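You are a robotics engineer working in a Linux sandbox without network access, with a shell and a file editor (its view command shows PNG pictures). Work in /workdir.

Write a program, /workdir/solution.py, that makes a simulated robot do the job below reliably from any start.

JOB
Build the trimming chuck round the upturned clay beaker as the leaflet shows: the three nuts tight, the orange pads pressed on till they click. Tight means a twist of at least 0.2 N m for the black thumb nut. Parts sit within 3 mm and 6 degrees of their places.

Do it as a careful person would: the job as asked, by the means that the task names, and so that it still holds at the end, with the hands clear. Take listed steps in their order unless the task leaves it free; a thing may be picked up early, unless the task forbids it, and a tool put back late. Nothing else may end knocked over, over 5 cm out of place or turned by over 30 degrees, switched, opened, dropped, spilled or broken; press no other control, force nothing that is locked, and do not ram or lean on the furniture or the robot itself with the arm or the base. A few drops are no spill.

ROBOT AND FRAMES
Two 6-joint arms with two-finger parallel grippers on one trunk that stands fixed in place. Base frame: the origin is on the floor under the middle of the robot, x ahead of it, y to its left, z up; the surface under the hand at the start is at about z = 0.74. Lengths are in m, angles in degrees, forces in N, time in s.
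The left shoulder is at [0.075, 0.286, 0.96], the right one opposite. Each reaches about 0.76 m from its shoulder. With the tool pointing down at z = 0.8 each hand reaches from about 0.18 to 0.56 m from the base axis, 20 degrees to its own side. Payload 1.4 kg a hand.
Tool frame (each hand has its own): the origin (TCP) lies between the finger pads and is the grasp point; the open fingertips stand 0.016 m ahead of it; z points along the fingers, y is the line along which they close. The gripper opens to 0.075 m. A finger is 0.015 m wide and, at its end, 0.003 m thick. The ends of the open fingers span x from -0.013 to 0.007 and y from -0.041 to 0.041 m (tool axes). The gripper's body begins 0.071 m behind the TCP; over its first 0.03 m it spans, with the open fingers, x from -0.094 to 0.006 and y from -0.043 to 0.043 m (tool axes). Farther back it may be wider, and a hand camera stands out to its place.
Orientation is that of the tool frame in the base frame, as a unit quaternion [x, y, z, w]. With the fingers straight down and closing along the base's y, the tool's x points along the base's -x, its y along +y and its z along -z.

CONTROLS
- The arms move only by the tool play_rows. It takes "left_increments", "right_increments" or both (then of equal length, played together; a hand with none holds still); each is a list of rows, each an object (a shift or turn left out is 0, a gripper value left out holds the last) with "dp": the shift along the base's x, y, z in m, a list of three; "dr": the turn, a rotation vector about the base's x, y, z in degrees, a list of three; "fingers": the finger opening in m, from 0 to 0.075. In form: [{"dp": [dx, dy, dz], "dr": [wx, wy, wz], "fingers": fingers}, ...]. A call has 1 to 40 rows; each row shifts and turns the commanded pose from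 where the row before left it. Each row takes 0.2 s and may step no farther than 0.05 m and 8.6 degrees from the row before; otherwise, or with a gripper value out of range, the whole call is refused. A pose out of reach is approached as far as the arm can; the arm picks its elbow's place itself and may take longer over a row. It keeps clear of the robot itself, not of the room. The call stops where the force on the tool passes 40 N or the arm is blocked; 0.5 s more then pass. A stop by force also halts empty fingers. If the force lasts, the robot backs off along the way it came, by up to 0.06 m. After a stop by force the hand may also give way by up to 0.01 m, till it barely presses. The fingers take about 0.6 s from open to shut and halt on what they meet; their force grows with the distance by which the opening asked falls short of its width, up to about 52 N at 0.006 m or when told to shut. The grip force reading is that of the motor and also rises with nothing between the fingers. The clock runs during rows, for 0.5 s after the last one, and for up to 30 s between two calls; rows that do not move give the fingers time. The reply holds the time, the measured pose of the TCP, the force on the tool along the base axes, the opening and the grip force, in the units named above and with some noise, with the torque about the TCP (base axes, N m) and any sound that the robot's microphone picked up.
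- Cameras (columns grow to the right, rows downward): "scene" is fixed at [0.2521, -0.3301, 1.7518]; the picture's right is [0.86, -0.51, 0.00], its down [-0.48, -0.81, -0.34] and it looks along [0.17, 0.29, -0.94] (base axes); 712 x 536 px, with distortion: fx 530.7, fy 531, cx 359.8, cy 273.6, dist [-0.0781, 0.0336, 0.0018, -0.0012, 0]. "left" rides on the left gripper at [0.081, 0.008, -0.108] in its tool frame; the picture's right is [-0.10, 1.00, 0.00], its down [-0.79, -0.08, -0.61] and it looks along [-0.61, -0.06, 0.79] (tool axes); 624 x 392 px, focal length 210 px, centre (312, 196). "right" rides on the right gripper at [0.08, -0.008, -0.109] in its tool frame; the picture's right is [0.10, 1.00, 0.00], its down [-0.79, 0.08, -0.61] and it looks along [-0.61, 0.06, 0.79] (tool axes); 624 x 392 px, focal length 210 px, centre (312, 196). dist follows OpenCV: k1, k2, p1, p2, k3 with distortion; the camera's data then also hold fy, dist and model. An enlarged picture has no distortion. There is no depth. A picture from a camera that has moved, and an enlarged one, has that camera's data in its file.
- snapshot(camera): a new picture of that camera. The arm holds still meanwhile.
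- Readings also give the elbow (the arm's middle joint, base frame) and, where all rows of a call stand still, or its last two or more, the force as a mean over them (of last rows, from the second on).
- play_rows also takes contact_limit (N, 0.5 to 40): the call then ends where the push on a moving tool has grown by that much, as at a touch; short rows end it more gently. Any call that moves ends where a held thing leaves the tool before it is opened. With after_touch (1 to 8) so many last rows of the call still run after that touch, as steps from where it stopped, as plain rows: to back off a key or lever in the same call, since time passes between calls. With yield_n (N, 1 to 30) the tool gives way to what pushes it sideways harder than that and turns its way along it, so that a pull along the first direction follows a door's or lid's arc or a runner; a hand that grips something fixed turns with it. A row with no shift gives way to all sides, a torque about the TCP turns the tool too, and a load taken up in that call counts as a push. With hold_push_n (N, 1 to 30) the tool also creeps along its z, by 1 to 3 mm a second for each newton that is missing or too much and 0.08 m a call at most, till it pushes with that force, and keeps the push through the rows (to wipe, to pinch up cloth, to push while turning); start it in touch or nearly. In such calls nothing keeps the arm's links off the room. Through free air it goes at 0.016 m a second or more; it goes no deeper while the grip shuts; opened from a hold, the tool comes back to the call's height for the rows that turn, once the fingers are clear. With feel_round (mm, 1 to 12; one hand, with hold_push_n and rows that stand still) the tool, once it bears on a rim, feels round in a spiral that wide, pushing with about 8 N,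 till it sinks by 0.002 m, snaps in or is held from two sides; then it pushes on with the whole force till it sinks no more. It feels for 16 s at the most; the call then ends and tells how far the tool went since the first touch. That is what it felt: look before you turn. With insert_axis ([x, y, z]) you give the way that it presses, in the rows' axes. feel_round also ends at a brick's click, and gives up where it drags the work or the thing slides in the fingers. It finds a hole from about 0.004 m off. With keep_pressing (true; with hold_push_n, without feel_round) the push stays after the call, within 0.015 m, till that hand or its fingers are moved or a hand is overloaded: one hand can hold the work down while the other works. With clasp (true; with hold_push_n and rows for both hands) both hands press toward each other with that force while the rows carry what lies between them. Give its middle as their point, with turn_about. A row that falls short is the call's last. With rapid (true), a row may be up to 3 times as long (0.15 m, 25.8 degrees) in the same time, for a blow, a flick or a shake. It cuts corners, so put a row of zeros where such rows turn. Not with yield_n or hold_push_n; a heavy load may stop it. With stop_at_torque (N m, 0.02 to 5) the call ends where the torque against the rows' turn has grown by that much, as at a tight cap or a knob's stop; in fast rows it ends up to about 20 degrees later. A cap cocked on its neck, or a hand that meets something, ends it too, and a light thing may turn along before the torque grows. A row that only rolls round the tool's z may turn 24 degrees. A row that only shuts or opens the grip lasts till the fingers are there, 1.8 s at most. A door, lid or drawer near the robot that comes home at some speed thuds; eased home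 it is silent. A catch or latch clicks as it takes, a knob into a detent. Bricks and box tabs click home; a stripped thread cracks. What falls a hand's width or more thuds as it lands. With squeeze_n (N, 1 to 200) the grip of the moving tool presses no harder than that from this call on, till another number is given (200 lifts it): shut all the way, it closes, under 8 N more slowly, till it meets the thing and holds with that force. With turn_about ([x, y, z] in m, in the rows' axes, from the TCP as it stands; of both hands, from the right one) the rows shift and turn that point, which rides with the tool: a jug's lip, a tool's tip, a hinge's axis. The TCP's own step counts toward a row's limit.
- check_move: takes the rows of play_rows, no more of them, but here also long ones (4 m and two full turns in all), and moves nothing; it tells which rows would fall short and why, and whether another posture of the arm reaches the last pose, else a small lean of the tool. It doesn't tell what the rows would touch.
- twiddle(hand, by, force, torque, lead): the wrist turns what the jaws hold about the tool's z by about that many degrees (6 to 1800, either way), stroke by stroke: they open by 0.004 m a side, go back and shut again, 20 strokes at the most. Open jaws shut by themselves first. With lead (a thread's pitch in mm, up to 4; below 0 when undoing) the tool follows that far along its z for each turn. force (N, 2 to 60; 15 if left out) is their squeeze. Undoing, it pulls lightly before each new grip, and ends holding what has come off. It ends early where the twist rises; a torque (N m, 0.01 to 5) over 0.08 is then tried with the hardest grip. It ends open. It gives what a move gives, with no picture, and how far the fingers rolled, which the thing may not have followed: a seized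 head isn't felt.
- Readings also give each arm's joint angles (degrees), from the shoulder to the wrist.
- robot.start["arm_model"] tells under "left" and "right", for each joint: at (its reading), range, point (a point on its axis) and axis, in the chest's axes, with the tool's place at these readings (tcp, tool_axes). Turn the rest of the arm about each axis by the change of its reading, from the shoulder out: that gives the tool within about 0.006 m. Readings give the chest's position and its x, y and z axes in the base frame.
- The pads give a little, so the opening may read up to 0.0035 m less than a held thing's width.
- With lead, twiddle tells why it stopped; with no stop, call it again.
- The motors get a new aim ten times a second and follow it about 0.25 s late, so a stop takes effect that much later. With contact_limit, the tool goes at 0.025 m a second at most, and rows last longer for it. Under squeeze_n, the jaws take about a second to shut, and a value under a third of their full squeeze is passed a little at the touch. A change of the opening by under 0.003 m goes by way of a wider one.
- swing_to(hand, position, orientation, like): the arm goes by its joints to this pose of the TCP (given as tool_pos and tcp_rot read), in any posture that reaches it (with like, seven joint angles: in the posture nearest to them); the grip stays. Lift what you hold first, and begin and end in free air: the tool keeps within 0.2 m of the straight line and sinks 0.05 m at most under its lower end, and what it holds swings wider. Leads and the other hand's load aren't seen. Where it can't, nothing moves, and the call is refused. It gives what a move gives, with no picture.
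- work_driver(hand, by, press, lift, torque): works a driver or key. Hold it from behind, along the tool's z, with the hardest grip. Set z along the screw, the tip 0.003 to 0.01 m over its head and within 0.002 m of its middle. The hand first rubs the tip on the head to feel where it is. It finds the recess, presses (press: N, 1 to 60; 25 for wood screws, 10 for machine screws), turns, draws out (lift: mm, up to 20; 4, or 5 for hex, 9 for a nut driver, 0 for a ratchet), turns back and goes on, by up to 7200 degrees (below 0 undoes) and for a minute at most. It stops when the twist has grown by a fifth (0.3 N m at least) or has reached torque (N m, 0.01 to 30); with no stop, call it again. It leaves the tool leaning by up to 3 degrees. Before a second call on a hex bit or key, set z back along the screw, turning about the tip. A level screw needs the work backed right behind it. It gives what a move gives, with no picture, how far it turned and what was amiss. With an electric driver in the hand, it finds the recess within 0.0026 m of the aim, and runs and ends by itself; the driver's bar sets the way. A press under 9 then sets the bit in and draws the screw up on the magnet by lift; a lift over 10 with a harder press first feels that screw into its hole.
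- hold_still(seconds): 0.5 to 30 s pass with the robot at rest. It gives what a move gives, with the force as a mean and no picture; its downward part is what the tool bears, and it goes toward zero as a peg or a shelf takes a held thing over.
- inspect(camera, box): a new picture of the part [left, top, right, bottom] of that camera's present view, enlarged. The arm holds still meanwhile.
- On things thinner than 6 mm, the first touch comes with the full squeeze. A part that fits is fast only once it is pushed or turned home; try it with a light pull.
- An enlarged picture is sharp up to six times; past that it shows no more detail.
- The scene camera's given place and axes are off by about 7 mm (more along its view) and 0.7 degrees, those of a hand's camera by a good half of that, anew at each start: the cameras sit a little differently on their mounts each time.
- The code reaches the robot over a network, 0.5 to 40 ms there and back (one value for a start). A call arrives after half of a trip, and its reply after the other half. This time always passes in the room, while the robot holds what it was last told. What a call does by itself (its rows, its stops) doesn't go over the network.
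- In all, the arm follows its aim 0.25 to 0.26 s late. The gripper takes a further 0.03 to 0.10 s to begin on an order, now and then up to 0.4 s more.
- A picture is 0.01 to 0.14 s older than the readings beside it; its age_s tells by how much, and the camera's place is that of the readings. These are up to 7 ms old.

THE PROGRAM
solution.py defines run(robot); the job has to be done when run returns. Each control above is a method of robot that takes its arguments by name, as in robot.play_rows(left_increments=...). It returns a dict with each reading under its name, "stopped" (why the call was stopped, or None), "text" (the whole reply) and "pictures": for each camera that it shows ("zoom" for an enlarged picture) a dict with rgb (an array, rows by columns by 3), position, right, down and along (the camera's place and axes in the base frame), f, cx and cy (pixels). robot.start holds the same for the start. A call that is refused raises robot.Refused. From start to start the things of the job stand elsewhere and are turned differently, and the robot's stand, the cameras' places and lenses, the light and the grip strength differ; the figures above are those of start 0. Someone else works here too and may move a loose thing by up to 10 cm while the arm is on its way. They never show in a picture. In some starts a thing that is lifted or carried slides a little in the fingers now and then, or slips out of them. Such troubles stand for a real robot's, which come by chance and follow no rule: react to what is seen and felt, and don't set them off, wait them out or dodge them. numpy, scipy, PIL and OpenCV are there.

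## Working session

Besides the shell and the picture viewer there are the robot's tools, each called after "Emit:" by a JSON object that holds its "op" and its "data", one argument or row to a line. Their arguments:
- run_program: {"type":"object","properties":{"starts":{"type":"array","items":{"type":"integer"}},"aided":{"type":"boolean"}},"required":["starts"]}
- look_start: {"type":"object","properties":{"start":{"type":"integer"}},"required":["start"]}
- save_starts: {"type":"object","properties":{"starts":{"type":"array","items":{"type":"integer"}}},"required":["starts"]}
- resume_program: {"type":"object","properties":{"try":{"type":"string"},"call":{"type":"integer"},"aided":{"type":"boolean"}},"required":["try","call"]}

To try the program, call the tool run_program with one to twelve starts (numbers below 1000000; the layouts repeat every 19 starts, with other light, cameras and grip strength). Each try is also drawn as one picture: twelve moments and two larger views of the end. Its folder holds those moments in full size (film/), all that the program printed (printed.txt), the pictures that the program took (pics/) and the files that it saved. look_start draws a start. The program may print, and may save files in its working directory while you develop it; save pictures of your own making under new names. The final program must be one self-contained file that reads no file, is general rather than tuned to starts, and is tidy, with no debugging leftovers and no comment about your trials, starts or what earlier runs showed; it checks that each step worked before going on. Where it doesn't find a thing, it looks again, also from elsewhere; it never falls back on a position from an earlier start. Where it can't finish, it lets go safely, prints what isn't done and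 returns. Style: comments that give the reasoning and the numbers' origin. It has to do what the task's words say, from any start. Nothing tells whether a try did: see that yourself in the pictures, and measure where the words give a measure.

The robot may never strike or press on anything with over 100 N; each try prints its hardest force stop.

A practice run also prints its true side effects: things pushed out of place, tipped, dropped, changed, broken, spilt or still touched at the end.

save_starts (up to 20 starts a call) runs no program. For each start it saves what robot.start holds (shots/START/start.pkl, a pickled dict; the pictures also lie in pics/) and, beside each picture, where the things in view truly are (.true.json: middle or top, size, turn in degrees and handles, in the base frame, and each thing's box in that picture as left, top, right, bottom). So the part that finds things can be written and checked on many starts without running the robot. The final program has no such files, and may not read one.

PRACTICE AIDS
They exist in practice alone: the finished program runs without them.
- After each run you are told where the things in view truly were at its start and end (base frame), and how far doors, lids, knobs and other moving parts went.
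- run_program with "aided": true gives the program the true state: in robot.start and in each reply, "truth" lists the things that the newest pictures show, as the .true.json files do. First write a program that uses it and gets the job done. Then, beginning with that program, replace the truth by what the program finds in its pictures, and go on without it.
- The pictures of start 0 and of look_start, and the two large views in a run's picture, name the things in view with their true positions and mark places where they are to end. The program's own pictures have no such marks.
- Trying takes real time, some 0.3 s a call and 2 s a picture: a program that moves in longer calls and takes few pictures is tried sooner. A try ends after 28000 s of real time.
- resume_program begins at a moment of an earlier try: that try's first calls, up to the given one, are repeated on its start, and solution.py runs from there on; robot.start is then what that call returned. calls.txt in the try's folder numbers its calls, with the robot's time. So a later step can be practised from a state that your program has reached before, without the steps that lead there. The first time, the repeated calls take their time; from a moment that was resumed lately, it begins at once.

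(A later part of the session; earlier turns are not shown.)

```bash
cd /workdir; cat src/40_arm.py; cat dev/h3.py dev/stub_drop.py dev/rp.py
```

```text
# ---------------------------------------------------------------- the arms

class Trouble(Exception):
    """A step did not work out; the text says how."""


class Linkage:
    """Closed-form kinematics of one arm, from the lengths in the robot's own arm model."""

    def __init__(self, model, chest):
        used = [0, 1, 3, 4, 5, 6]   # the model's third joint does not exist on this arm
        points = np.array(model["point"])[used] + chest
        axes = unit(np.array(model["axis"])[used])
        self.limits = np.array(model["range"])[used] * DEG
        self.base = points[0] * [1, 1, 0]
        out = unit((points[3] - self.base) * [1, 1, 0])
        tool = frame(np.array(model["tcp"]) + chest, np.array(model["tool_axes"]).T)
        wrist = points[4] + axes[4] * ((points[5] - points[4]) @ axes[4])
        self.wrist = carry(inverse(tool), wrist)
        self.shoulder = np.array([(points[1] - self.base) @ out, points[1][2]])
        self.links = norm(np.diff([*points[1:4], wrist], axis=0))
        # The readings of the model's own pose fix the zero and the sense of every joint.
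        across = np.cross(UP, out)
        self.sense = np.sign([axes[0] @ UP, *(axes[1:4] @ across), axes[4] @ out,
                              axes[5] @ tool[:3, 2]])
        self.zero = 0.0
        self.zero = np.array(model["at"])[used] * DEG - self.solve(tool)[0]

    def solve(self, poses):
        """Joint angles for tool poses, with the joints' points and axes and the spare reach."""
        z, y = poses[..., :3, 2], poses[..., :3, 1]
        wrist = poses[..., :3, :3] @ self.wrist + poses[..., :3, 3]
        out = unit((wrist - self.base) * [1, 1, 0])
        across = np.cross(UP, out)

        def dot(a, b):
            return (a * b).sum(-1)

        def in_plane(angle):
            return np.sin(angle)[..., None] * out + np.cos(angle)[..., None] * UP

        last = unit(z - dot(z, across)[..., None] * across)
        shoulder = self.base + self.shoulder[0] * out + self.shoulder[1] * UP
        fourth = wrist - self.links[2] * last
        line = fourth - shoulder
        upper, fore, span = self.links[0], self.links[1], norm(line)
        bend = np.arccos(np.clip((span ** 2 - upper ** 2 - fore ** 2) / (2 * upper * fore), -1, 1))
        lift = (np.arctan2(dot(line, out), line[..., 2])
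                - np.arctan2(fore * np.sin(bend), upper + fore * np.cos(bend)))
        dip = np.pi - np.arctan2(dot(last, out), -last[..., 2])
        swivel = np.cross(last, across)
        side = np.cross(swivel, z)
        angles = np.stack([np.arctan2(out[..., 1], out[..., 0]), lift, bend, dip - lift - bend,
                           np.arcsin(dot(z, across)),
                           np.arctan2(dot(np.cross(side, y), z), dot(side, y))], -1)
        points = [self.base + 0 * out, shoulder, shoulder + upper * in_plane(lift), fourth, wrist, wrist]
        axes = [UP + 0 * out, across, across, across, swivel, z]
        return (angles * self.sense + self.zero, np.stack(points, -2), np.stack(axes, -2),
                upper + fore - span)

    def turned(self, pose, change):
        """Where the tool gets to from a pose when the joints turn by that much."""
        _, points, axes, _ = self.solve(pose)
        for point, turn in zip(points[::-1], (axes * (change * self.sense)[:, None])[::-1]):
            pose = frame(point, rot(turn)) @ frame(-point) @ pose
        return pose

    def limb(self, poses):
        """The arm's middle line, from the shoulder to the motor that stands out from the wrist."""
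        _, points, axes, _ = self.solve(poses)
        return np.concatenate([points[..., 1:5, :], points[..., 4:5, :] + 0.075 * axes[..., 4:5, :]], -2)

    def room(self, poses):
        """How far inside the workspace poses lie (m); a degree of a joint counts as 2 mm."""
        angles, _, _, spare = self.solve(poses)
        inside = np.minimum(angles - self.limits[:, 0], self.limits[:, 1] - angles)
        inside[..., 2] = self.limits[2, 1] - angles[..., 2]    # a straight elbow is in spare
        return np.minimum(spare, inside.min(-1) / DEG * 2 * MM)


class Arm:
    """One arm: its commands, and a Kalman filter on where its tool truly is.

    The tool's true pose differs from the reading by a shift and turn of the whole arm, an
    offset in each joint, sag in the three pitch joints, and a rest that changes with posture.
    """

    REST = doubt(1.2, 0.35)
    # Sized by the stated errors: a centimetre for the whole, degrees in the wrist.
    UNKNOWN = block_diag(doubt((12, 12, 4), (0.3, 0.3, 0.7)),
                         np.diag((np.array([0.7, 0.7, 1, 2, 2, 2, 1.5, 2, 6]) * DEG) ** 2), REST)

    def __init__(self, robot, side):
        self.robot, self.side = robot, side
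        start = robot.start
        self.linkage = Linkage(start["arm_model"][side], np.array(start["chest position"]))
        self.error, self.covariance = np.zeros(21), self.UNKNOWN.copy()
        self.angles = None
        self.take(start)
        self.command = self.reading
        self.given_mount = inverse(self.reading) @ Picture(start["pictures"][side]).given
        self.mount = self.given_mount
        self.held = self.grip = self.grip_spread = None
        self.heard_click = self.calibrated = False

    def take(self, reply):
        side = self.side
        self.opening = reply[side + "_gripper_width"]
        self.force = np.array(reply[side + "_ft_force"])
        self.torque = np.array(reply[side + "_ft_torque"])
        self.note(frame(reply[side + "_tool_pos"],
                        Rotation.from_quat(reply[side + "_tcp_rot"]).as_matrix()))

    def note(self, reading):
        """Take in a new reading; the more the joints moved, the less the old rest says."""
        angles = self.linkage.solve(reading)[0]
        if self.angles is not None:
            kept = np.r_[np.ones(15), np.full(6, np.exp(-norm(angles - self.angles) / (25 * DEG)))]
            self.error *= kept
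            self.covariance *= np.outer(kept, kept)
            self.covariance[15:, 15:] += self.REST * (1 - kept[-1] ** 2)
        self.reading, self.angles = reading, angles

    def effect(self, reading):
        """How each entry of the error nudges the tool at that reading (or those readings)."""
        angles, points, axes, _ = self.linkage.solve(reading)
        tip = reading[..., None, :3, 3]
        joints = np.concatenate([np.cross(axes, tip - points), axes], -1)
        whole = np.eye(6) + np.zeros_like(joints)
        whole[..., 3:, :3] = np.cross(np.eye(3), tip - points[..., 1:2, :])
        weight = (points[..., 4:5, :] + tip) / 2
        levers = (np.cross(UP, weight - points[..., 1:4, :]) * axes[..., 1:2, :]).sum(-1)
        kept = np.exp(-norm(angles - self.angles) / (25 * DEG))[..., None, None]
        rows = [whole, joints, joints[..., 1:4, :] * levers[..., None], kept * np.eye(6)]
        return np.concatenate(rows, -2).swapaxes(-1, -2)

    @property
    def pose(self):
        return nudged(self.reading, self.effect(self.reading) @ self.error)

    @property
    def spread(self):
        effect = self.effect(self.reading)
        return effect @ self.covariance @ effect.T

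    def learn(self, tool):
        """Fold a fit of the tool's pose, begun from pose and spread, into the filter."""
        gain = self.covariance @ self.effect(self.reading).T @ np.linalg.inv(tool.doubt)
        self.error += gain @ gap(tool.local, tool.guess)
        self.covariance -= gain @ (tool.doubt - tool.spread) @ gain.T
        self.covariance[15:, 15:] += doubt(0.1, 0.03)   # readings are steady to 0.1 mm

    def as_read(self, pose):
        """The reading at which the tool will truly be at that pose."""
        reading = pose
        for _ in range(2):
            reading = nudged(pose, -self.effect(reading) @ self.error)
        return reading

    def roughly_as_read(self, poses):
        """The same for many poses at once, good enough to judge their reach."""
        poses = np.array(poses)
        step = self.effect(poses) @ self.error
        turn = Rotation.from_rotvec(-step[..., 3:].reshape(-1, 3)).as_matrix()
        poses[..., :3, 3] -= step[..., :3]
        poses[..., :3, :3] = turn.reshape(*poses.shape[:-2], 3, 3) @ poses[..., :3, :3]
        return poses

    def room(self, poses):
        return self.linkage.room(self.roughly_as_read(poses))

    def solids(self, opening=None):
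        return hand_solids(round((self.opening if opening is None else opening) / MM), self.side)

    def skin(self, opening=None):
        opening = self.opening if opening is None else opening
        return hand_skin(2 * round(opening / MM / 2), self.side)

    def bearing(self, place):
        """Direction and distance of a place from the arm's base."""
        way = np.asarray(place)[..., :2] - self.linkage.base[:2]
        return np.arctan2(way[..., 1], way[..., 0]), norm(way)

    def play(self, commands, fingers=None, **options):
        """Send command poses (as read), one a row; whether the arm went through them all."""
        rows, last = [], self.command
        for command in commands:
            step = gap(command, last)
            parts = int(max(norm(step[:3]) / 0.049, norm(step[3:]) / (8.5 * DEG))) + 1
            row = {"dp": (step[:3] / parts).tolist(), "dr": (step[3:] / DEG / parts).tolist()}
            if fingers is not None:
                row["fingers"] = float(np.clip(fingers, 0, WIDE_OPEN))
            rows += [row] * parts
            last = command
        for first in range(0, len(rows), 40):
            reply = self.robot.play_rows(**{self.side + "_increments": rows[first:first + 40]},
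                                         **options)
            self.take(reply)
            self.heard_click |= bool(re.search("heard.*(snap|click)", reply["text"]))
            for l in reply["text"].split("\n"):  # DEV
                if l and not l.startswith(("left_", "right_", "chest", "time_s", "truth")) and "joints allow" not in l and "snap" not in l and "torque" not in l: print("!! note", l[:200])  # DEV
            if reply["stopped"] or "out of reach" in reply["text"]:
                # The controller has dropped the rest and goes on from where the tool got to.
                self.command = self.reading
                return False
        self.command = last
        return True

    def reach_for(self, poses, fingers=None, **options):
        """Go through true poses; a last row of rest lets the arm catch up."""
        commands = [self.as_read(pose) for pose in poses]
        return self.play(commands + commands[-1:], fingers, **options)

    def follow(self, poses, fingers=None):
        """The same through free air, where the reading also tells what is truly commanded.

        Part of the lag is friction, which turns with the motion, so only a share is believed;
        least in height, where the lag has to tell a touch.
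        """
        if not self.reach_for(poses, fingers):
            raise Trouble(f"the {self.side} arm was stopped on its way")
        self.command = nudged(self.command, self.lag * [0.4, 0.4, 0.15, 0.4, 0.4, 0.4])

    def glide(self, pose, step=6 * MM, fingers=None):
        """A short straight move."""
        self.follow(between(self.pose, pose, step), fingers)

    @property
    def lag(self):
        return gap(self.reading, self.command)

    def set_fingers(self, opening, **options):
        self.play([self.command] * 2, opening, **options)


def between(start, end, step, turn=6 * DEG):
    """Poses along the straight way, the end included."""
    way = gap(end, start)
    count = int(max(norm(way[:3]) / step, norm(way[3:]) / turn)) + 1
    return [nudged(start, way * (i + 1) / count) for i in range(count)]
"""dev: forced mid-carry drops (fingers opened), no tightening"""
from h2 import *
def droppy(H,quota=None):
    R=H.robot
    Job.tighten=lambda s,seat: None
    if quota is not None: H.quota=dict(quota)
    follow=Arm.follow
    def fol(a,way,fingers=None):
        if not (a.held and H.quota.get(a.held.kind,0)>0 and sys._getframe(1).f_code.co_name=='travel' and len(way)>5 and not H.failed and H.last_move and H.last_move.thing is a.held and H.next_seat0().kind==a.held.kind):
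            return follow(a,way,fingers)
        kind=a.held.kind; H.quota[kind]-=1
        rng=np.random.default_rng(int(abs(H.plate.place[0])*1e5)+R.n)
        k=int(rng.integers(1,max(2,min(9,len(way)-3))))
        rows,last=[],a.command
        for i,p in enumerate(way[:k+3]):
            c=a.as_read(p); s=gap(c,last); n=int(max(norm(s[:3])/0.049,norm(s[3:])/(8.5*DEG)))+1
            rows+=[{'dp':(s[:3]/n).tolist(),'dr':(s[3:]/DEG/n).tolist(),'fingers':0.0 if i<k else open_for(kind,8*MM)}]*n; last=c
        r=R.play_rows(**{a.side+'_increments':rows}); a.take(r); a.command=a.reading
        print('!! DROP',kind,'at',np.round((way[min(k+1,len(way)-1)]@a.grip)[:3,3],3),'call',R.n)
        raise Trouble('forced drop')
    Arm.follow=fol
    Job.next_seat0=lambda s: [x for x in s.seats if not x.done][0]
    nov=Overview.novelties
    def nv(s,kind):
        px=nov(s,kind); im=s.picture.rgb[...,::-1].copy(); im[s.new>0.06]=im[s.new>0.06]//2+np.array([100,0,100],np.uint8)
        for i,p in enumerate(px): cv2.putText(im,str(i),(int(p[0])+12,int(p[1])),0,.7,(0,255,255),2)
        cv2.imwrite(f'N{R.n:04d}_{kind}.jpg',im); return px
    Overview.novelties=nv
    sv=Hands.survey
    def g(s):
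        n=R.n
        if s.bench is not None: save(s,f's_{tag()}_{n}')
        sv(s)
        print('   things',[(t.kind,*np.round(t.middle,3).tolist(),round(tilt(t.pose)/DEG)) for t in s.things if not t.fitted and (t.fallen or t.place[2]>TABLE+8*MM)])
    Hands.survey=g
import sys; sys.path.insert(0,'/workdir/dev')
from h3 import *
def run(robot):
    H=start(robot)
    droppy(H,dict(pin=1,beaker=1,rod=2,slider=1,nut=1,pad=1,spinner=1))
    whole(H)
"""offline replay of a run from a saved state, on its recorded pictures"""
from h import *
import h
h.KEEP=False
class Desync(BaseException): pass
class Tape:
    Refused=KeyError
    def __init__(s,run,n):
        s.dir=f'/workdir/runs/{run}'; s.n=n; s.start=None; s.H=None
        s.calls={int(l.split()[0]):l.split()[3] for l in open(s.dir+'/calls.txt') if l[0].isdigit()}
        f=sorted(int(os.path.basename(x).split('_')[0]) for x in glob.glob(s.dir+'/pics/*_zoom.json')); s.file=dict(zip([k for k,v in s.calls.items() if v=='inspect'],f))
    def step(s,kind):
        s.n+=1
        if s.calls.get(s.n)!=kind: raise Desync(f'{s.n}: wanted {kind}')
    def pic(s,n,rgb=True):
        n=s.file[n]; d=json.load(open(f'{s.dir}/pics/{n:03d}_zoom.json')); d['rgb']=cv2.imread(f'{s.dir}/pics/{n:03d}_zoom.png')[...,::-1] if rgb else np.zeros((4,4,3),np.uint8); return d
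    def inspect(s,camera,box):
        s.step('inspect'); return {'pictures':{'zoom':s.pic(s.n)}}
    def play_rows(s,**a):
        s.step('play_rows'); side='left' if 'left_increments' in a else 'right'; arm=s.H.arms[side=='right']; pose=arm.command
        w=arm.opening
        for r in a[side+'_increments']:
            pose=nudged(pose,np.r_[r['dp'],np.array(r['dr'])*DEG]); w=r.get('fingers',w)
        if w==0: w=GRIPS[(arm.held or s.H.last_move.thing).kind][0]*MM
        n=s.n+1
        while s.calls.get(n)=='inspect':
            p=Picture(s.pic(n,False)).given@inverse(arm.given_mount)
            if norm(p[:3,3]-pose[:3,3])<0.03: pose=p; break
            n+=1
        return {side+'_gripper_width':w,side+'_ft_force':[0,0,0],side+'_ft_torque':[0,0,0],side+'_tool_pos':pose[:3,3],side+'_tcp_rot':Rotation.from_matrix(pose[:3,:3]).as_quat(),'text':'','stopped':None}
def replay(run,n):
    os.makedirs('/workdir/tmp/rp',exist_ok=True); os.chdir('/workdir/tmp/rp')
    T=Tape(run,n); H=load(T,f's_{run}_{n}'); T.H=H; return H
```

```bash
cd /workdir; cat src/30_parts.py; sed -n 95,218p src/10_geom.py
```

```text
# ---------------------------------------------------------------- the parts and the hand
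# Sizes are the kit's own, in millimetres, taken from enlarged pictures of each part.
# A part's origin is the middle of its underside; the slider's lies under its socket,
# with x running to its stud hole. The plate's origin is the middle of its face.

TABLE = 0.74
PLATE_FACE = TABLE + 36 * MM
PLATE_RADIUS = 112 * MM
STUD_CIRCLE = 92.6 * MM
STUD_HEIGHT = 24 * MM
RAIL_HEIGHT = 4 * MM
SLIDER_SPAN = 42.4 * MM     # from the socket to the stud hole
SLIDER_BAR = 11.8 * MM
SOCKET_MOUTH = 22 * MM
SOCKET_FLOOR = 4 * MM
PIN_HOLE = 14 * MM          # depth of the plate's centre hole
RACK_HOLES = [frame((x * MM, 0, 5 * MM)) for x in (-66, -22, 22, 66)]
RACK_DEPTH = 20 * MM
ROD_COLLAR = 59 * MM        # top of the collar, on which the pad comes to rest
SLOTS = [upright(0, 0, 0, k * 120 * DEG) for k in range(3)]


def plate_shape():
    shape = Shape().turned([(112, -15.5), (112, 0)], [0, 1]).hole(6.6, 0)
    for slot in SLOTS:
        for side in (-1, 1):
            shape.block((62.7, 106.9), (12.5 * side, 16.5 * side), (0, 4), slot)
        shape.turned([(2.9, 0), (2.9, 23), (1.9, 24)], [2], slot @ frame((STUD_CIRCLE, 0, 0)))
    return shape


def rack_shape():
    shape = Shape().block((-82, 82), (-20, 20), (0, 25))
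    for hole in RACK_HOLES:
        shape.hole(4.4, 20, hole)
    return shape


SHAPES = {
    "plate": plate_shape(),
    "slider": Shape().turned([(10.6, 0), (10.6, 20.7), (9.1, 22.2)], [0, 1, 2]).hole(5.2, 22.2)
                     .block((9.2, 56.2), (-11.9, 11.9), (0, 11.6))
                     .hole(3.6, 11.6, frame((SLIDER_SPAN, 0, 0))),
    "nut": Shape().turned([(7, 0), (7, 3), (13.3, 3), (13.6, 4), (13.6, 13), (13, 14)], [2, 5]).hole(3.4, 14),
    "pin": Shape().turned([(5, 0), (6, 1), (6, 45), (5, 46)], [1, 2, 3]),
    "cone": Shape().turned([(29.6, 0), (29.6, 10), (21.1, 24)], [0, 2]).hole(6.3, 24),
    "beaker": Shape().turned([(35.7, 0), (26.6, 103), (26.1, 105)], [0, 2]),
    "rod": Shape().turned([(3, 0), (4, 1), (4, 55), (7.5, 55), (7.5, 59), (4, 59), (4, 71), (3, 72)],
                          [1, 3, 4, 6, 7]),
    "pad": Shape().turned([(17, 0), (19, 2), (19, 16), (17, 18)], [0, 1, 2, 3]),
    "spinner": Shape().turned([(21, 0), (21, 5), (10, 7.5), (10, 18), (8.5, 19.4)], [0, 1, 2, 4]),
    "rack": rack_shape(),
}

# How each part is held: width between the fingers, height of the fingertips over its
# underside (mm), and squeeze (N). The tips stay above whatever the part is set into or
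# between; the damp clay gets a light grip.
GRIPS = {
    "slider": (21.2, 13.5, 200), "nut": (27.0, 3.5, 200), "pin": (12.0, 29.0, 200),
    "cone": (59.2, 3.0, 200), "beaker": (58.0, 72.0, 40), "rod": (8.0, 60.5, 200),
    "pad": (38.0, 4.0, 200), "spinner": (20.0, 9.0, 200),
}
# Close by the beaker the fingers need more room, so there these parts may also be held less
# deeply: so many millimetres higher, and so many nearer to the fingertips.
PLAIN = (0, 0)
SHALLOW_GRIPS = {"rod": [(3, 0)], "pad": [(6.5, 0), (6.5, 4), (6.5, 7)]}
# A part that drops may come to rest rolled over by one of these angles (degrees). The first is
# how it lies on the open table, the rod on its collar; the rod may also lean on something.
TOPPLED = {"slider": (90, -90), "nut": (90,), "pin": (90,), "beaker": (95,), "pad": (90,),
           "rod": (86.3, 40, 62, 115)}
# To get it out of a corner, a slender part that lies may be held nearer to its foot.
LOW_GRIPS = {"pin": [(-12, 0), (-24, 0)], "rod": [(-30, 0), (-42, 0), (-56, 0)]}
# Let go of at this slant (degrees), half of what would tip it over, a stout part drops on its foot.
SLANTS = {"slider": 28, "nut": 28, "pad": 30, "beaker": 15}
WIDE_OPEN = 0.075
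RELEASE = 4 * MM    # how far each finger stands off a part that has been let go
PAD_MIDDLE = np.array([-1.5, 0, 7]) * MM    # tool frame: the middle of the fingers' narrow ends
FINGER_ENDS = np.array([[6.5, 0, 16], [-5, 0, 16]]) * MM
# A finger's sections from its tip back: tool z, far edge's x, thickness.
FINGER = [(16, -5, 2.6), (-13, -27, 7.7), (-46, -58, 21), (-59, -94, 25), (-73, -94, 25)]


def finger_outline():
    """The edges of the open fingers that the hand's own camera sees against the room."""
    shape = Shape()
    inner = [(-5, 0, 14), (-8.7, 0, 10), (-16.1, 0, 2), (-21.6, 0, -6), (-26.3, 0, -14)]
    outer = [(6, 2.5, 14), (6, 3.4, 10), (6, 7.7, -14), (6, 21, -46)]
    for side in (-1, 1):
        for edge in ([(4, 0, 14)] + inner, outer):
            points = (np.array(edge) * MM + [0, WIDE_OPEN / 2, 0]) * [1, side, 1]
            shape.lines += list(zip(points, points[1:]))
    return shape


@functools.lru_cache(None)
def hand_solids(opening_mm, side):
    """Fingers, gripper body, wrist, camera and camera stalk, in the tool frame."""
    pieces = [[(x, sign * (opening_mm / 2 + y), z) for z, far, thick in ends
               for x in (6.5, far) for y in (0, thick)]
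              for sign in (-1, 1) for ends in zip(FINGER, FINGER[1:])]
    across = 9 if side == "left" else -9
    cube = corners((-13, 13), (-13, 13), (-13, 13)) @ rot([0, -37.7 * DEG, 0]).T
    pieces += [corners((-94, 6), (-46, 46), (-97, -71)),
               np.r_[ring(31, -95, 8), ring(36, -135, 8), ring(36, -205, 8)] + [-44, 0, 0],
               cube + [91.5, across, -124],
               corners((-15, 85), (0, across), (-133, -121))]
    return [Convex(np.array(piece) * MM) for piece in pieces]


def skin(solids, step):
    """Points about a step apart on the solids' surfaces."""
    found = []
    for solid in solids:
        for corner in solid.points[ConvexHull(solid.points).simplices]:
            n = int(norm(corner - np.roll(corner, 1, 0)).max() / step * 1.5) + 1
            i, j = np.tril_indices(n + 1)
            found.append(np.c_[n - i, j, i - j] / n @ corner)
    points = np.concatenate(found)
    cells = (points / step).round() @ [1, 1e3, 1e6]
    thinned = points[np.unique(cells, return_index=True)[1]]
    return np.concatenate([thinned] + [s.points for s in solids if len(s.points) <= 16])


@functools.lru_cache(None)
def hand_skin(opening_mm, side):
    solids = hand_solids(opening_mm, side)
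    return np.r_[skin([solids[0], solids[4]], 4 * MM), skin(solids, 11 * MM)]


@functools.lru_cache(None)
def part_skin(kind, step):
    return skin(SHAPES[kind].solids, step)


class Thing:
    """A part, where it is believed to be, and how sure that is."""

    def __init__(self, kind, pose, spread=None):
        self.kind, self.pose, self.spread = kind, pose, spread
        self.shape = SHAPES[kind]
        self.fitted = False     # built into the chuck
        self.watched = False    # the scene camera has seen it where it is believed to be

    @property
    def place(self):
        return self.pose[:3, 3]

    @property
    def middle(self):
        return carry(self.pose, self.shape.middle)

    @property
    def fallen(self):
        return tilt(self.pose) > 20 * DEG

    def overlap(self, tool):
        """How far the fingertips at that tool pose are below its top."""
        return carry(self.pose, self.shape.points)[:, 2].max() - carry(tool, FINGER_ENDS)[:, 2].min()


def resting(kind, axes):
    """The pose of a part that is turned that way and rests on a level, its middle over the origin."""
    shape = SHAPES[kind]
    return frame([*-(axes @ shape.middle)[:2], -(shape.points @ axes[2]).min()], axes)


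def tool_axes(azimuth, pitch, roll=0.0):
    """Fingers pointing down, leant by pitch toward azimuth, then rolled about themselves."""
    return rot(UP * azimuth) @ rot([0, -pitch, 0]) @ np.diag([-1.0, 1, -1]) @ rot(UP * roll)


def open_for(kind, spare=7 * MM):
    """The opening that leaves that much on each side of a part."""
    return min(GRIPS[kind][0] * MM + 2 * spare, WIDE_OPEN)


def azimuth_of(tool):
    return np.arctan2(-tool[..., 0, 1], tool[..., 1, 1])


def grip_pose(kind, pose, azimuth, pitch, depth=PLAIN):
    """The tool pose that holds an upright part, plainly with its axis through the middle of the pads."""
    axes = tool_axes(azimuth, pitch)
    position = pose[:3, 3] - axes @ PAD_MIDDLE - depth[1] * MM * rot(UP * azimuth)[:, 0]
    position[2] = pose[2, 3] + (GRIPS[kind][1] + depth[0]) * MM - (FINGER_ENDS @ axes[2]).min()
    return frame(position, axes)


def fallen_grip(kind, pose, azimuth, pitch, depth):
    """The same for a part that lies or leans, with the fingers in line with it.

    They come as near to its foot as they would if it stood, and 7 mm past its axis where the
    table allows.
    """
    axis = pose[:3, 2]
    ahead = np.arctan2(axis[1], axis[0])
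    axes = tool_axes(ahead + np.pi * (np.cos(azimuth - ahead) < 0), pitch)
    across = unit(UP - axis[2] * axis)
    ends = np.r_[FINGER_ENDS, np.array([[6.5, 0, 4], [-14, 0, 4]]) * MM] @ axes.T
    position = (pose[:3, 3] + axis * ((GRIPS[kind][1] + depth[0]) * MM - (ends @ axis).min())
                - across * (7 * MM + (ends @ across).min()))
    floor = carry(pose, SHAPES[kind].points)[:, 2].min()
    position[2] = max(position[2], floor + 1.7 * MM - ends[:, 2].min())
    return frame(position, axes)


def rake_pose(thing, angle, slope):
    """Where a slider lies on its side to draw a part toward angle with the top face of its bar.

    The bar slopes down to just over the table, or over the part's flange.
    """
    width, tips, _ = GRIPS[thing.kind]
    way = rot(UP * angle)[:, 0]
    along = rot(way * slope) @ np.cross(way, UP)
    axes = np.c_[along, np.cross(way, along), way]
    low = tips if tips < 15 else 3      # a tall part is pushed at its foot
    height = low + 12 * abs(np.cos(slope)) + 2 * np.sin(slope)
    end = UP * height - way * width / 2 + along * [1, 1, 0] * 14 * abs(np.cos(slope)) ** 0.5
    return frame(thing.place + end * MM - axes @ [54 * MM, 0, SLIDER_BAR], axes)

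# ---------------------------------------------------------------- shapes

class Convex:
    """A convex solid, kept as the planes that bound it."""

    def __init__(self, points):
        self.points = np.asarray(points, float)
        self.planes = np.unique(ConvexHull(self.points).equations.round(7), axis=0)
        self.middle = (self.points.min(0) + self.points.max(0)) / 2
        self.reach = norm(self.points - self.middle).max()

    def distance(self, points):
        """Distance of points from the solid (a little short beside its edges)."""
        return (points @ self.planes[:, :3].T + self.planes[:, 3]).max(-1)

    def hides(self, points, eye, grow):
        """Whether the solid, grown by that much, lies between each point and the eye."""
        start = points @ self.planes[:, :3].T + self.planes[:, 3] - grow
        rate = (eye - points) @ self.planes[:, :3].T
        rate = np.where(np.abs(rate) < 1e-12, 1e-12, rate)
        cross = -start / rate
        enter = np.where(rate < 0, cross, 0).max(1)
        leave = np.where(rate > 0, cross, 1).min(1)
        return enter < leave


def corners(xs, ys, zs):
    return np.array(list(itertools.product(xs, ys, zs)), float)


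def ring(radius, height, count):
    angle = np.arange(count) * 2 * np.pi / count
    return np.c_[radius * np.cos(angle), radius * np.sin(angle), np.full(count, height)]


class Shape:
    """A part as its visible edges and the convex solids that it is made of.

    The builders take millimetres and an optional place within the part.
    """

    def __init__(self):
        self.circles, self.flanks, self.lines, self.solids = [], [], [], []

    def turned(self, profile, rims, at=np.eye(4)):
        """A body of revolution from (radius, height) pairs; rims index its sharp ones."""
        profile = np.array(profile, float) * MM
        self.circles += [(at, *profile[i]) for i in rims]
        for low, high in zip(profile, profile[1:]):
            if high[1] > low[1]:
                self.solids.append(Convex(carry(at, np.r_[ring(*low, 24), ring(*high, 24)])))
            if high[1] - low[1] > 2.4 * MM:
                self.flanks.append((at, *low, *high))
        return self

    def hole(self, radius, height, at=np.eye(4)):
        self.circles.append((at, radius * MM, height * MM))
        return self

    def block(self, xs, ys, zs, at=np.eye(4)):
        points = corners(xs, ys, zs) * MM
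        self.solids.append(Convex(carry(at, points)))
        for a, b in itertools.combinations(points, 2):
            if np.count_nonzero(a - b) == 1:
                self.lines.append(carry(at, [a, b]))
        return self

    def points(self):
        return np.concatenate([solid.points for solid in self.solids])

    def bounds(self):
        return self.points.min(0), self.points.max(0)

    @property
    def height(self):
        return self.bounds[1][2]

    @property
    def middle(self):
        return sum(self.bounds) / 2

    @property
    def reach(self):
        return (self.bounds[1] - self.bounds[0]).max() * 0.6

    def edges(self, eye, step):
        """Points a step apart on every edge and outline seen from eye, and their tangents."""
        points, tangents = [], []
        for at, radius, height in self.circles:
            circle = ring(radius, height, int(np.clip(2 * np.pi * radius / step, 16, 700)))
            points.append(carry(at, circle))
            tangents.append(np.cross(UP, circle) / radius @ at[:3, :3].T)
        lines = list(self.lines)
        for at, r0, z0, r1, z1 in self.flanks:
            # The outline of a cone is where its normal is square to the line of sight.
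            x, y, z = carry(inverse(at), eye)
            cosine = (r0 + (z - z0) * (r1 - r0) / (z1 - z0)) / max(np.hypot(x, y), 1e-9)
            if abs(cosine) < 0.98:
                for angle in np.arctan2(y, x) + np.array([-1, 1]) * np.arccos(cosine):
                    c, s = np.cos(angle), np.sin(angle)
                    lines.append(carry(at, [[r0 * c, r0 * s, z0], [r1 * c, r1 * s, z1]]))
        for a, b in lines:
            count = int(np.clip(norm(b - a) / step, 1, 200))
            points.append(a + np.outer((np.arange(count) + 0.5) / count, b - a))
            tangents.append(np.tile(unit(b - a), (count, 1)))
        return np.concatenate(points), np.concatenate(tangents)


def hidden(points, eye, blockers):
    """Which points are covered; blockers are (solids, pose, margin)."""
    covered = np.zeros(len(points), bool)
    for solids, pose, grow in blockers:
        back = inverse(pose)
        local, source = carry(back, points), carry(back, eye)
        rays = unit(local - source)
        for solid in solids:
            near = norm(np.cross(rays, solid.middle - source)) < solid.reach + 2 * abs(grow)
            near &= ~covered
            if near.any():
                covered[near] = solid.hides(local[near], source, grow)
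    return covered
```

```bash
cd /workdir; cat dev/h.py dev/h2.py dev/stub_full.py; grep -n "blocked" runs/036_start3/log.txt | head; grep -n "!! DROP\|hunted\|^!! [a-z]* *[0-9]*:" runs/036_start3/log.txt | grep -v note | head -60
```

```text
"""dev harness: builds state from truth, logs overlays"""
import sys,os,time; sys.path.insert(0,'/workdir/dev')
from lib import *
KIND={'chuck plate':'plate','centre pin':'pin','centring cone':'cone','leather-hard beaker':'beaker','trimming spinner':'spinner','chuck slider':'slider','chuck rod':'rod','black thumb nut':'nut','chuck pad':'pad'}
def from_truth(t):
    k=KIND[t['name']]; x,y,_=t['centre']; yaw=t['yaw']*DEG
    if k=='plate':
        th=Thing(k,upright(x,y,PLATE_FACE,yaw+90*DEG)); th.fitted=True; return th
    p=upright(x,y,t['foot_top_z'][0],yaw)
    if k=='slider': p=p@frame((-0.0228,0,0))
    return Thing(k,p,STANDING)
class Count:
    def __init__(s,r,n=0): s._r=r; s.n=n; s.start=r.start; s.Refused=r.Refused; s.last=None; s.truth=None; s.t=0
    def __getattr__(s,k):
        f=getattr(s._r,k)
        def g(**a):
            s.n+=1; r=f(**a); s.last=r; s.t=r.get('time_s',s.t)
            if 'truth' in r: s.truth=r['truth']
            return r
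        return g
def overlay(eyes,name):
    ims=[draw(list(g.values())) for g in eyes.last[0] if g]
    if ims: tile(ims,2,name+'.jpg')
def extra(text): return [l for l in text.split('\n') if l and not l.startswith(('left_','right_','chest','time_s','truth')) and 'joints allow' not in l]
KEEP=True
def devhands(robot,start,cls=None):
    robot=Count(robot); H=(cls or Hands)(robot)
    H.things+=[from_truth(t) for t in json.load(open(f'/workdir/shots/{start}/pics/000_scene.true.json'))['things'] if t['name'] in KIND]
    instrument(H); return H
def instrument(H):
    robot=H.robot
    study=H.eyes.study
    def st(P,wanted,*a,**k):
        old=[a_.pose for a_ in H.arms]; ot=[t.pose for t in wanted]; sh=study(P,wanted,*a,**k)
        print(f'[{robot.n}] look',{k.kind:v and round(v,2) for k,v in sh.items()},*[f'{a_.side[0]}d{show6(gap(a_.pose,o))}' for a_,o in zip(H.arms,old) if any(p.arm is a_ for p in P)],*[f'{t.kind}d{show6(gap(t.pose,o))}' for t,o in zip(wanted,ot) if t.kind!='plate'])
        overlay(H.eyes,'L%04d'%robot.n)
        if KEEP: pickle.dump([[(s.picture.rgb,s.picture.f,s.picture.centre,s.camera.pose,t.kind,id(t),s.thing.pose,[([c.points for c in b[0]],b[1],b[2]) for b in s.blockers()]) for t,s in g.items()] for g in H.eyes.last[0]],open('K%04d.pkl'%robot.n,'wb'))
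        return sh
    H.eyes.study=st
def save(H,name):
    mis=H.__dict__.pop('mishaps',None); r=H.robot; st=H.eyes.__dict__.pop('study',None); last=H.eyes.__dict__.pop('last',None)
    class P(pickle.Pickler):
        def persistent_id(s,o): return 'robot' if o is r else None
    P(open(f'/workdir/tmp/{name}.pkl','wb')).dump((H,r.n)); H.eyes.study=st; H.eyes.last=last; H.mishaps=mis; print('SAVED',name,'at call',r.n)
def load(robot,name):
    robot=Count(robot)
    class U(pickle.Unpickler):
        def persistent_load(s,i): return robot
    H,robot.n=U(open(f'/workdir/tmp/{name}.pkl','rb')).load(); instrument(H)
    for t in H.things: t.shape=SHAPES[t.kind]
    for k,v in dict(dropped=[],last_move=None,failed=[]).items(): H.__dict__.setdefault(k,v)
    H.eyes.__dict__.setdefault('mirages',[]); H.mishaps=Trouble,robot.Refused,ValueError,cv2.error
    return H
def rep(arm,tag,text=''):
    print(f'[{arm.robot.n}]',tag,'lag',show6(gap(arm.reading,arm.command)),'F',arm.force,'T',arm.torque,'w',arm.opening,extra(text))
"""dev runner: real Job with logging"""
from h import *
import h, traceback
h.KEEP=False
def start(robot):
    robot=Count(robot); H=Job(robot); instrument(H); watch(H); return H
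def watch(H):
    import lib
    find=Overview.find
    if not hasattr(Overview,'_w'):
        Overview._w=1
        def f(s,kind,*a,**k):
            n=len(s.eyes.things); find(s,kind,*a,**k)
            if s.log: print(f'  find[{s.name}]',kind,[(float(q),*map(float,p),*['lying']*int(l),*['no']*(not ok)) for q,p,l,ok in s.log[:4]])
        Overview.find=f
        sv=Hands.survey
        def g(s):
            sv(s); n=s.robot.n
            rel=s.relief().layers[0].reshape(Relief.CELLS)
            cv2.imwrite(f'M{n:04d}.png',cv2.applyColorMap(((rel-TABLE)/0.2*255).clip(0,255).astype(np.uint8),cv2.COLORMAP_JET)[130:620,130:830][::-1,::-1])
            print('MISSING',{k:n-sum(t.kind==k for t in s.things) for k,n in KIT.items() if sum(t.kind==k for t in s.things)<n},'cal',[show6(gap(a.mount,a.given_mount))[:3] for a in s.arms])
        Hands.survey=g
        ns=Job.next_seat
        def nx(s):
            seat=ns(s); print('=====',seat,'call',s.robot.n,'t',s.robot.t)
            if seat: save(s,f's_{tag()}_{s.robot.n}')
            return seat
        Job.next_seat=nx
def tag(): return os.path.basename(os.getcwd())

def go(H,fn):
    """run fn, keeping the chatter in log.txt and printing only its tail"""
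    import io,contextlib
    with open('log.txt','w',buffering=1) as f, contextlib.redirect_stdout(f):
        try: fn()
        except BaseException: traceback.print_exc(file=f)
    L=open('log.txt').read().split('\n')
    print('\n'.join(l[:170] for l in L if l.startswith('!!')))
    print('\n'.join(l[:170] for l in L[-3:]))

def whole(H,fresh=True):
    def f():
        try:
            if fresh: H.lay_out()
            H.build(); print('BUILT',H.robot.t)
        except H.mishaps as t:
            H.free_hands(); print('GAVE UP',repr(t))
    go(H,f)
import sys; sys.path.insert(0,'/workdir/dev')
from h2 import *
def run(robot):
    whole(start(robot))
684:!! note stopped in row 12 (right hand): the arm was blocked; the commanded pose is now the measured one
723:!! note stopped in row 11 (right hand): the arm was blocked; the commanded pose is now the measured one
944:!! note stopped in row 12 (right hand): the arm was blocked; the commanded pose is now the measured one
1009:!! note stopped in row 2 (right hand): the arm was blocked; the commanded pose is now the measured one
1045:!! note stopped in row 11 (right hand): the arm was blocked; the commanded pose is now the measured one
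1085:!! note stopped in row 13 (right hand): the arm was blocked; the commanded pose is now the measured one
36:!! slider 1: the slider is not where it should be
132:!! slider 1: the slider 1 does not sit right
201:!! DROP slider at [0.38 0.02 0.83] call 509
202:!! slider 2: forced drop
283:!! DROP nut at [ 0.3  -0.03  0.81] call 703
284:!! nut 1: forced drop
372:!! nut 1: the nut is not where it should be
403:  hunted nut True  [ 0.3  -0.03  0.75] 0 43 0.81
438:  hunted nut True loose [ 0.29 -0.03  0.76] 3 17 0.86
495:!! nut 1: the nut is not where it should be
520:  hunted nut False  [ 0.72 -0.17  0.75] 90 -26 0.53
534:  hunted nut False loose [ 0.44 -0.17  0.79] 90 -150 0.14
548:  hunted nut True loose [ 0.51 -0.19  0.75] 20 71 0.74
561:  hunted nut False loose [ 0.73 -0.18  0.75] 1 170 0.58
569:  hunted nut False loose [ 0.47 -0.33  0.76] 85 -140 0.46
577:  hunted nut False  [ 0.16 -0.07  0.75] 90 -179 0.45
585:  hunted nut False  [ 0.17 -0.38  0.75] 90 -179 0.26
601:!! nut 1: the nut is not where it should be
633:  hunted nut True  [ 0.47 -0.15  0.75] 0 -26 0.72
641:  hunted nut False  [ 0.72 -0.17  0.75] 0 107 0.43
655:  hunted nut True loose [ 0.51 -0.19  0.76] 15 83 0.74
682:  hunted nut False  [ 0.72 -0.17  0.75] 90 -27 0.49
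721:  hunted nut False loose [ 0.72 -0.17  0.76] 91 -26 0.44
761:  hunted nut False  [ 0.73 -0.17  0.75] 0 -60 0.45
776:  hunted nut False  [ 0.44 -0.17  0.79] 90 -151 0.09
791:  hunted nut True loose [ 0.52 -0.2   0.76] 11 64 0.88
808:  hunted nut False  [ 0.72 -0.17  0.75] 90 -28 0.49
817:  hunted nut False loose [ 0.47 -0.33  0.77] 86 -140 0.42
826:  hunted nut False  [ 0.16 -0.05  0.75] 90 -180 0.41
834:  hunted nut False  [ 0.16 -0.06  0.75] 90 -180 0.45
843:  hunted nut False  [ 0.17 -0.38  0.75] 90 -178 0.18
864:  hunted nut False  [ 0.72 -0.17  0.75] 90 -25 0.36
879:  hunted nut False loose [ 0.47 -0.18  0.75] 90 -134 0.33
894:  hunted nut True loose [ 0.5  -0.19  0.78] 3 34 0.81
905:!! nut 1: the nut is where no hand can take it
942:  hunted nut False loose [ 0.72 -0.17  0.75] 94 -20 0.51
980:  hunted nut False  [ 0.72 -0.17  0.75] 90 -25 0.45
995:  hunted nut False  [ 0.5  -0.2   0.79] 90 -117 0.58
1043:  hunted nut False  [ 0.72 -0.17  0.75] 90 -26 0.49
1083:  hunted nut False  [ 0.72 -0.17  0.75] 90 -26 0.52
```

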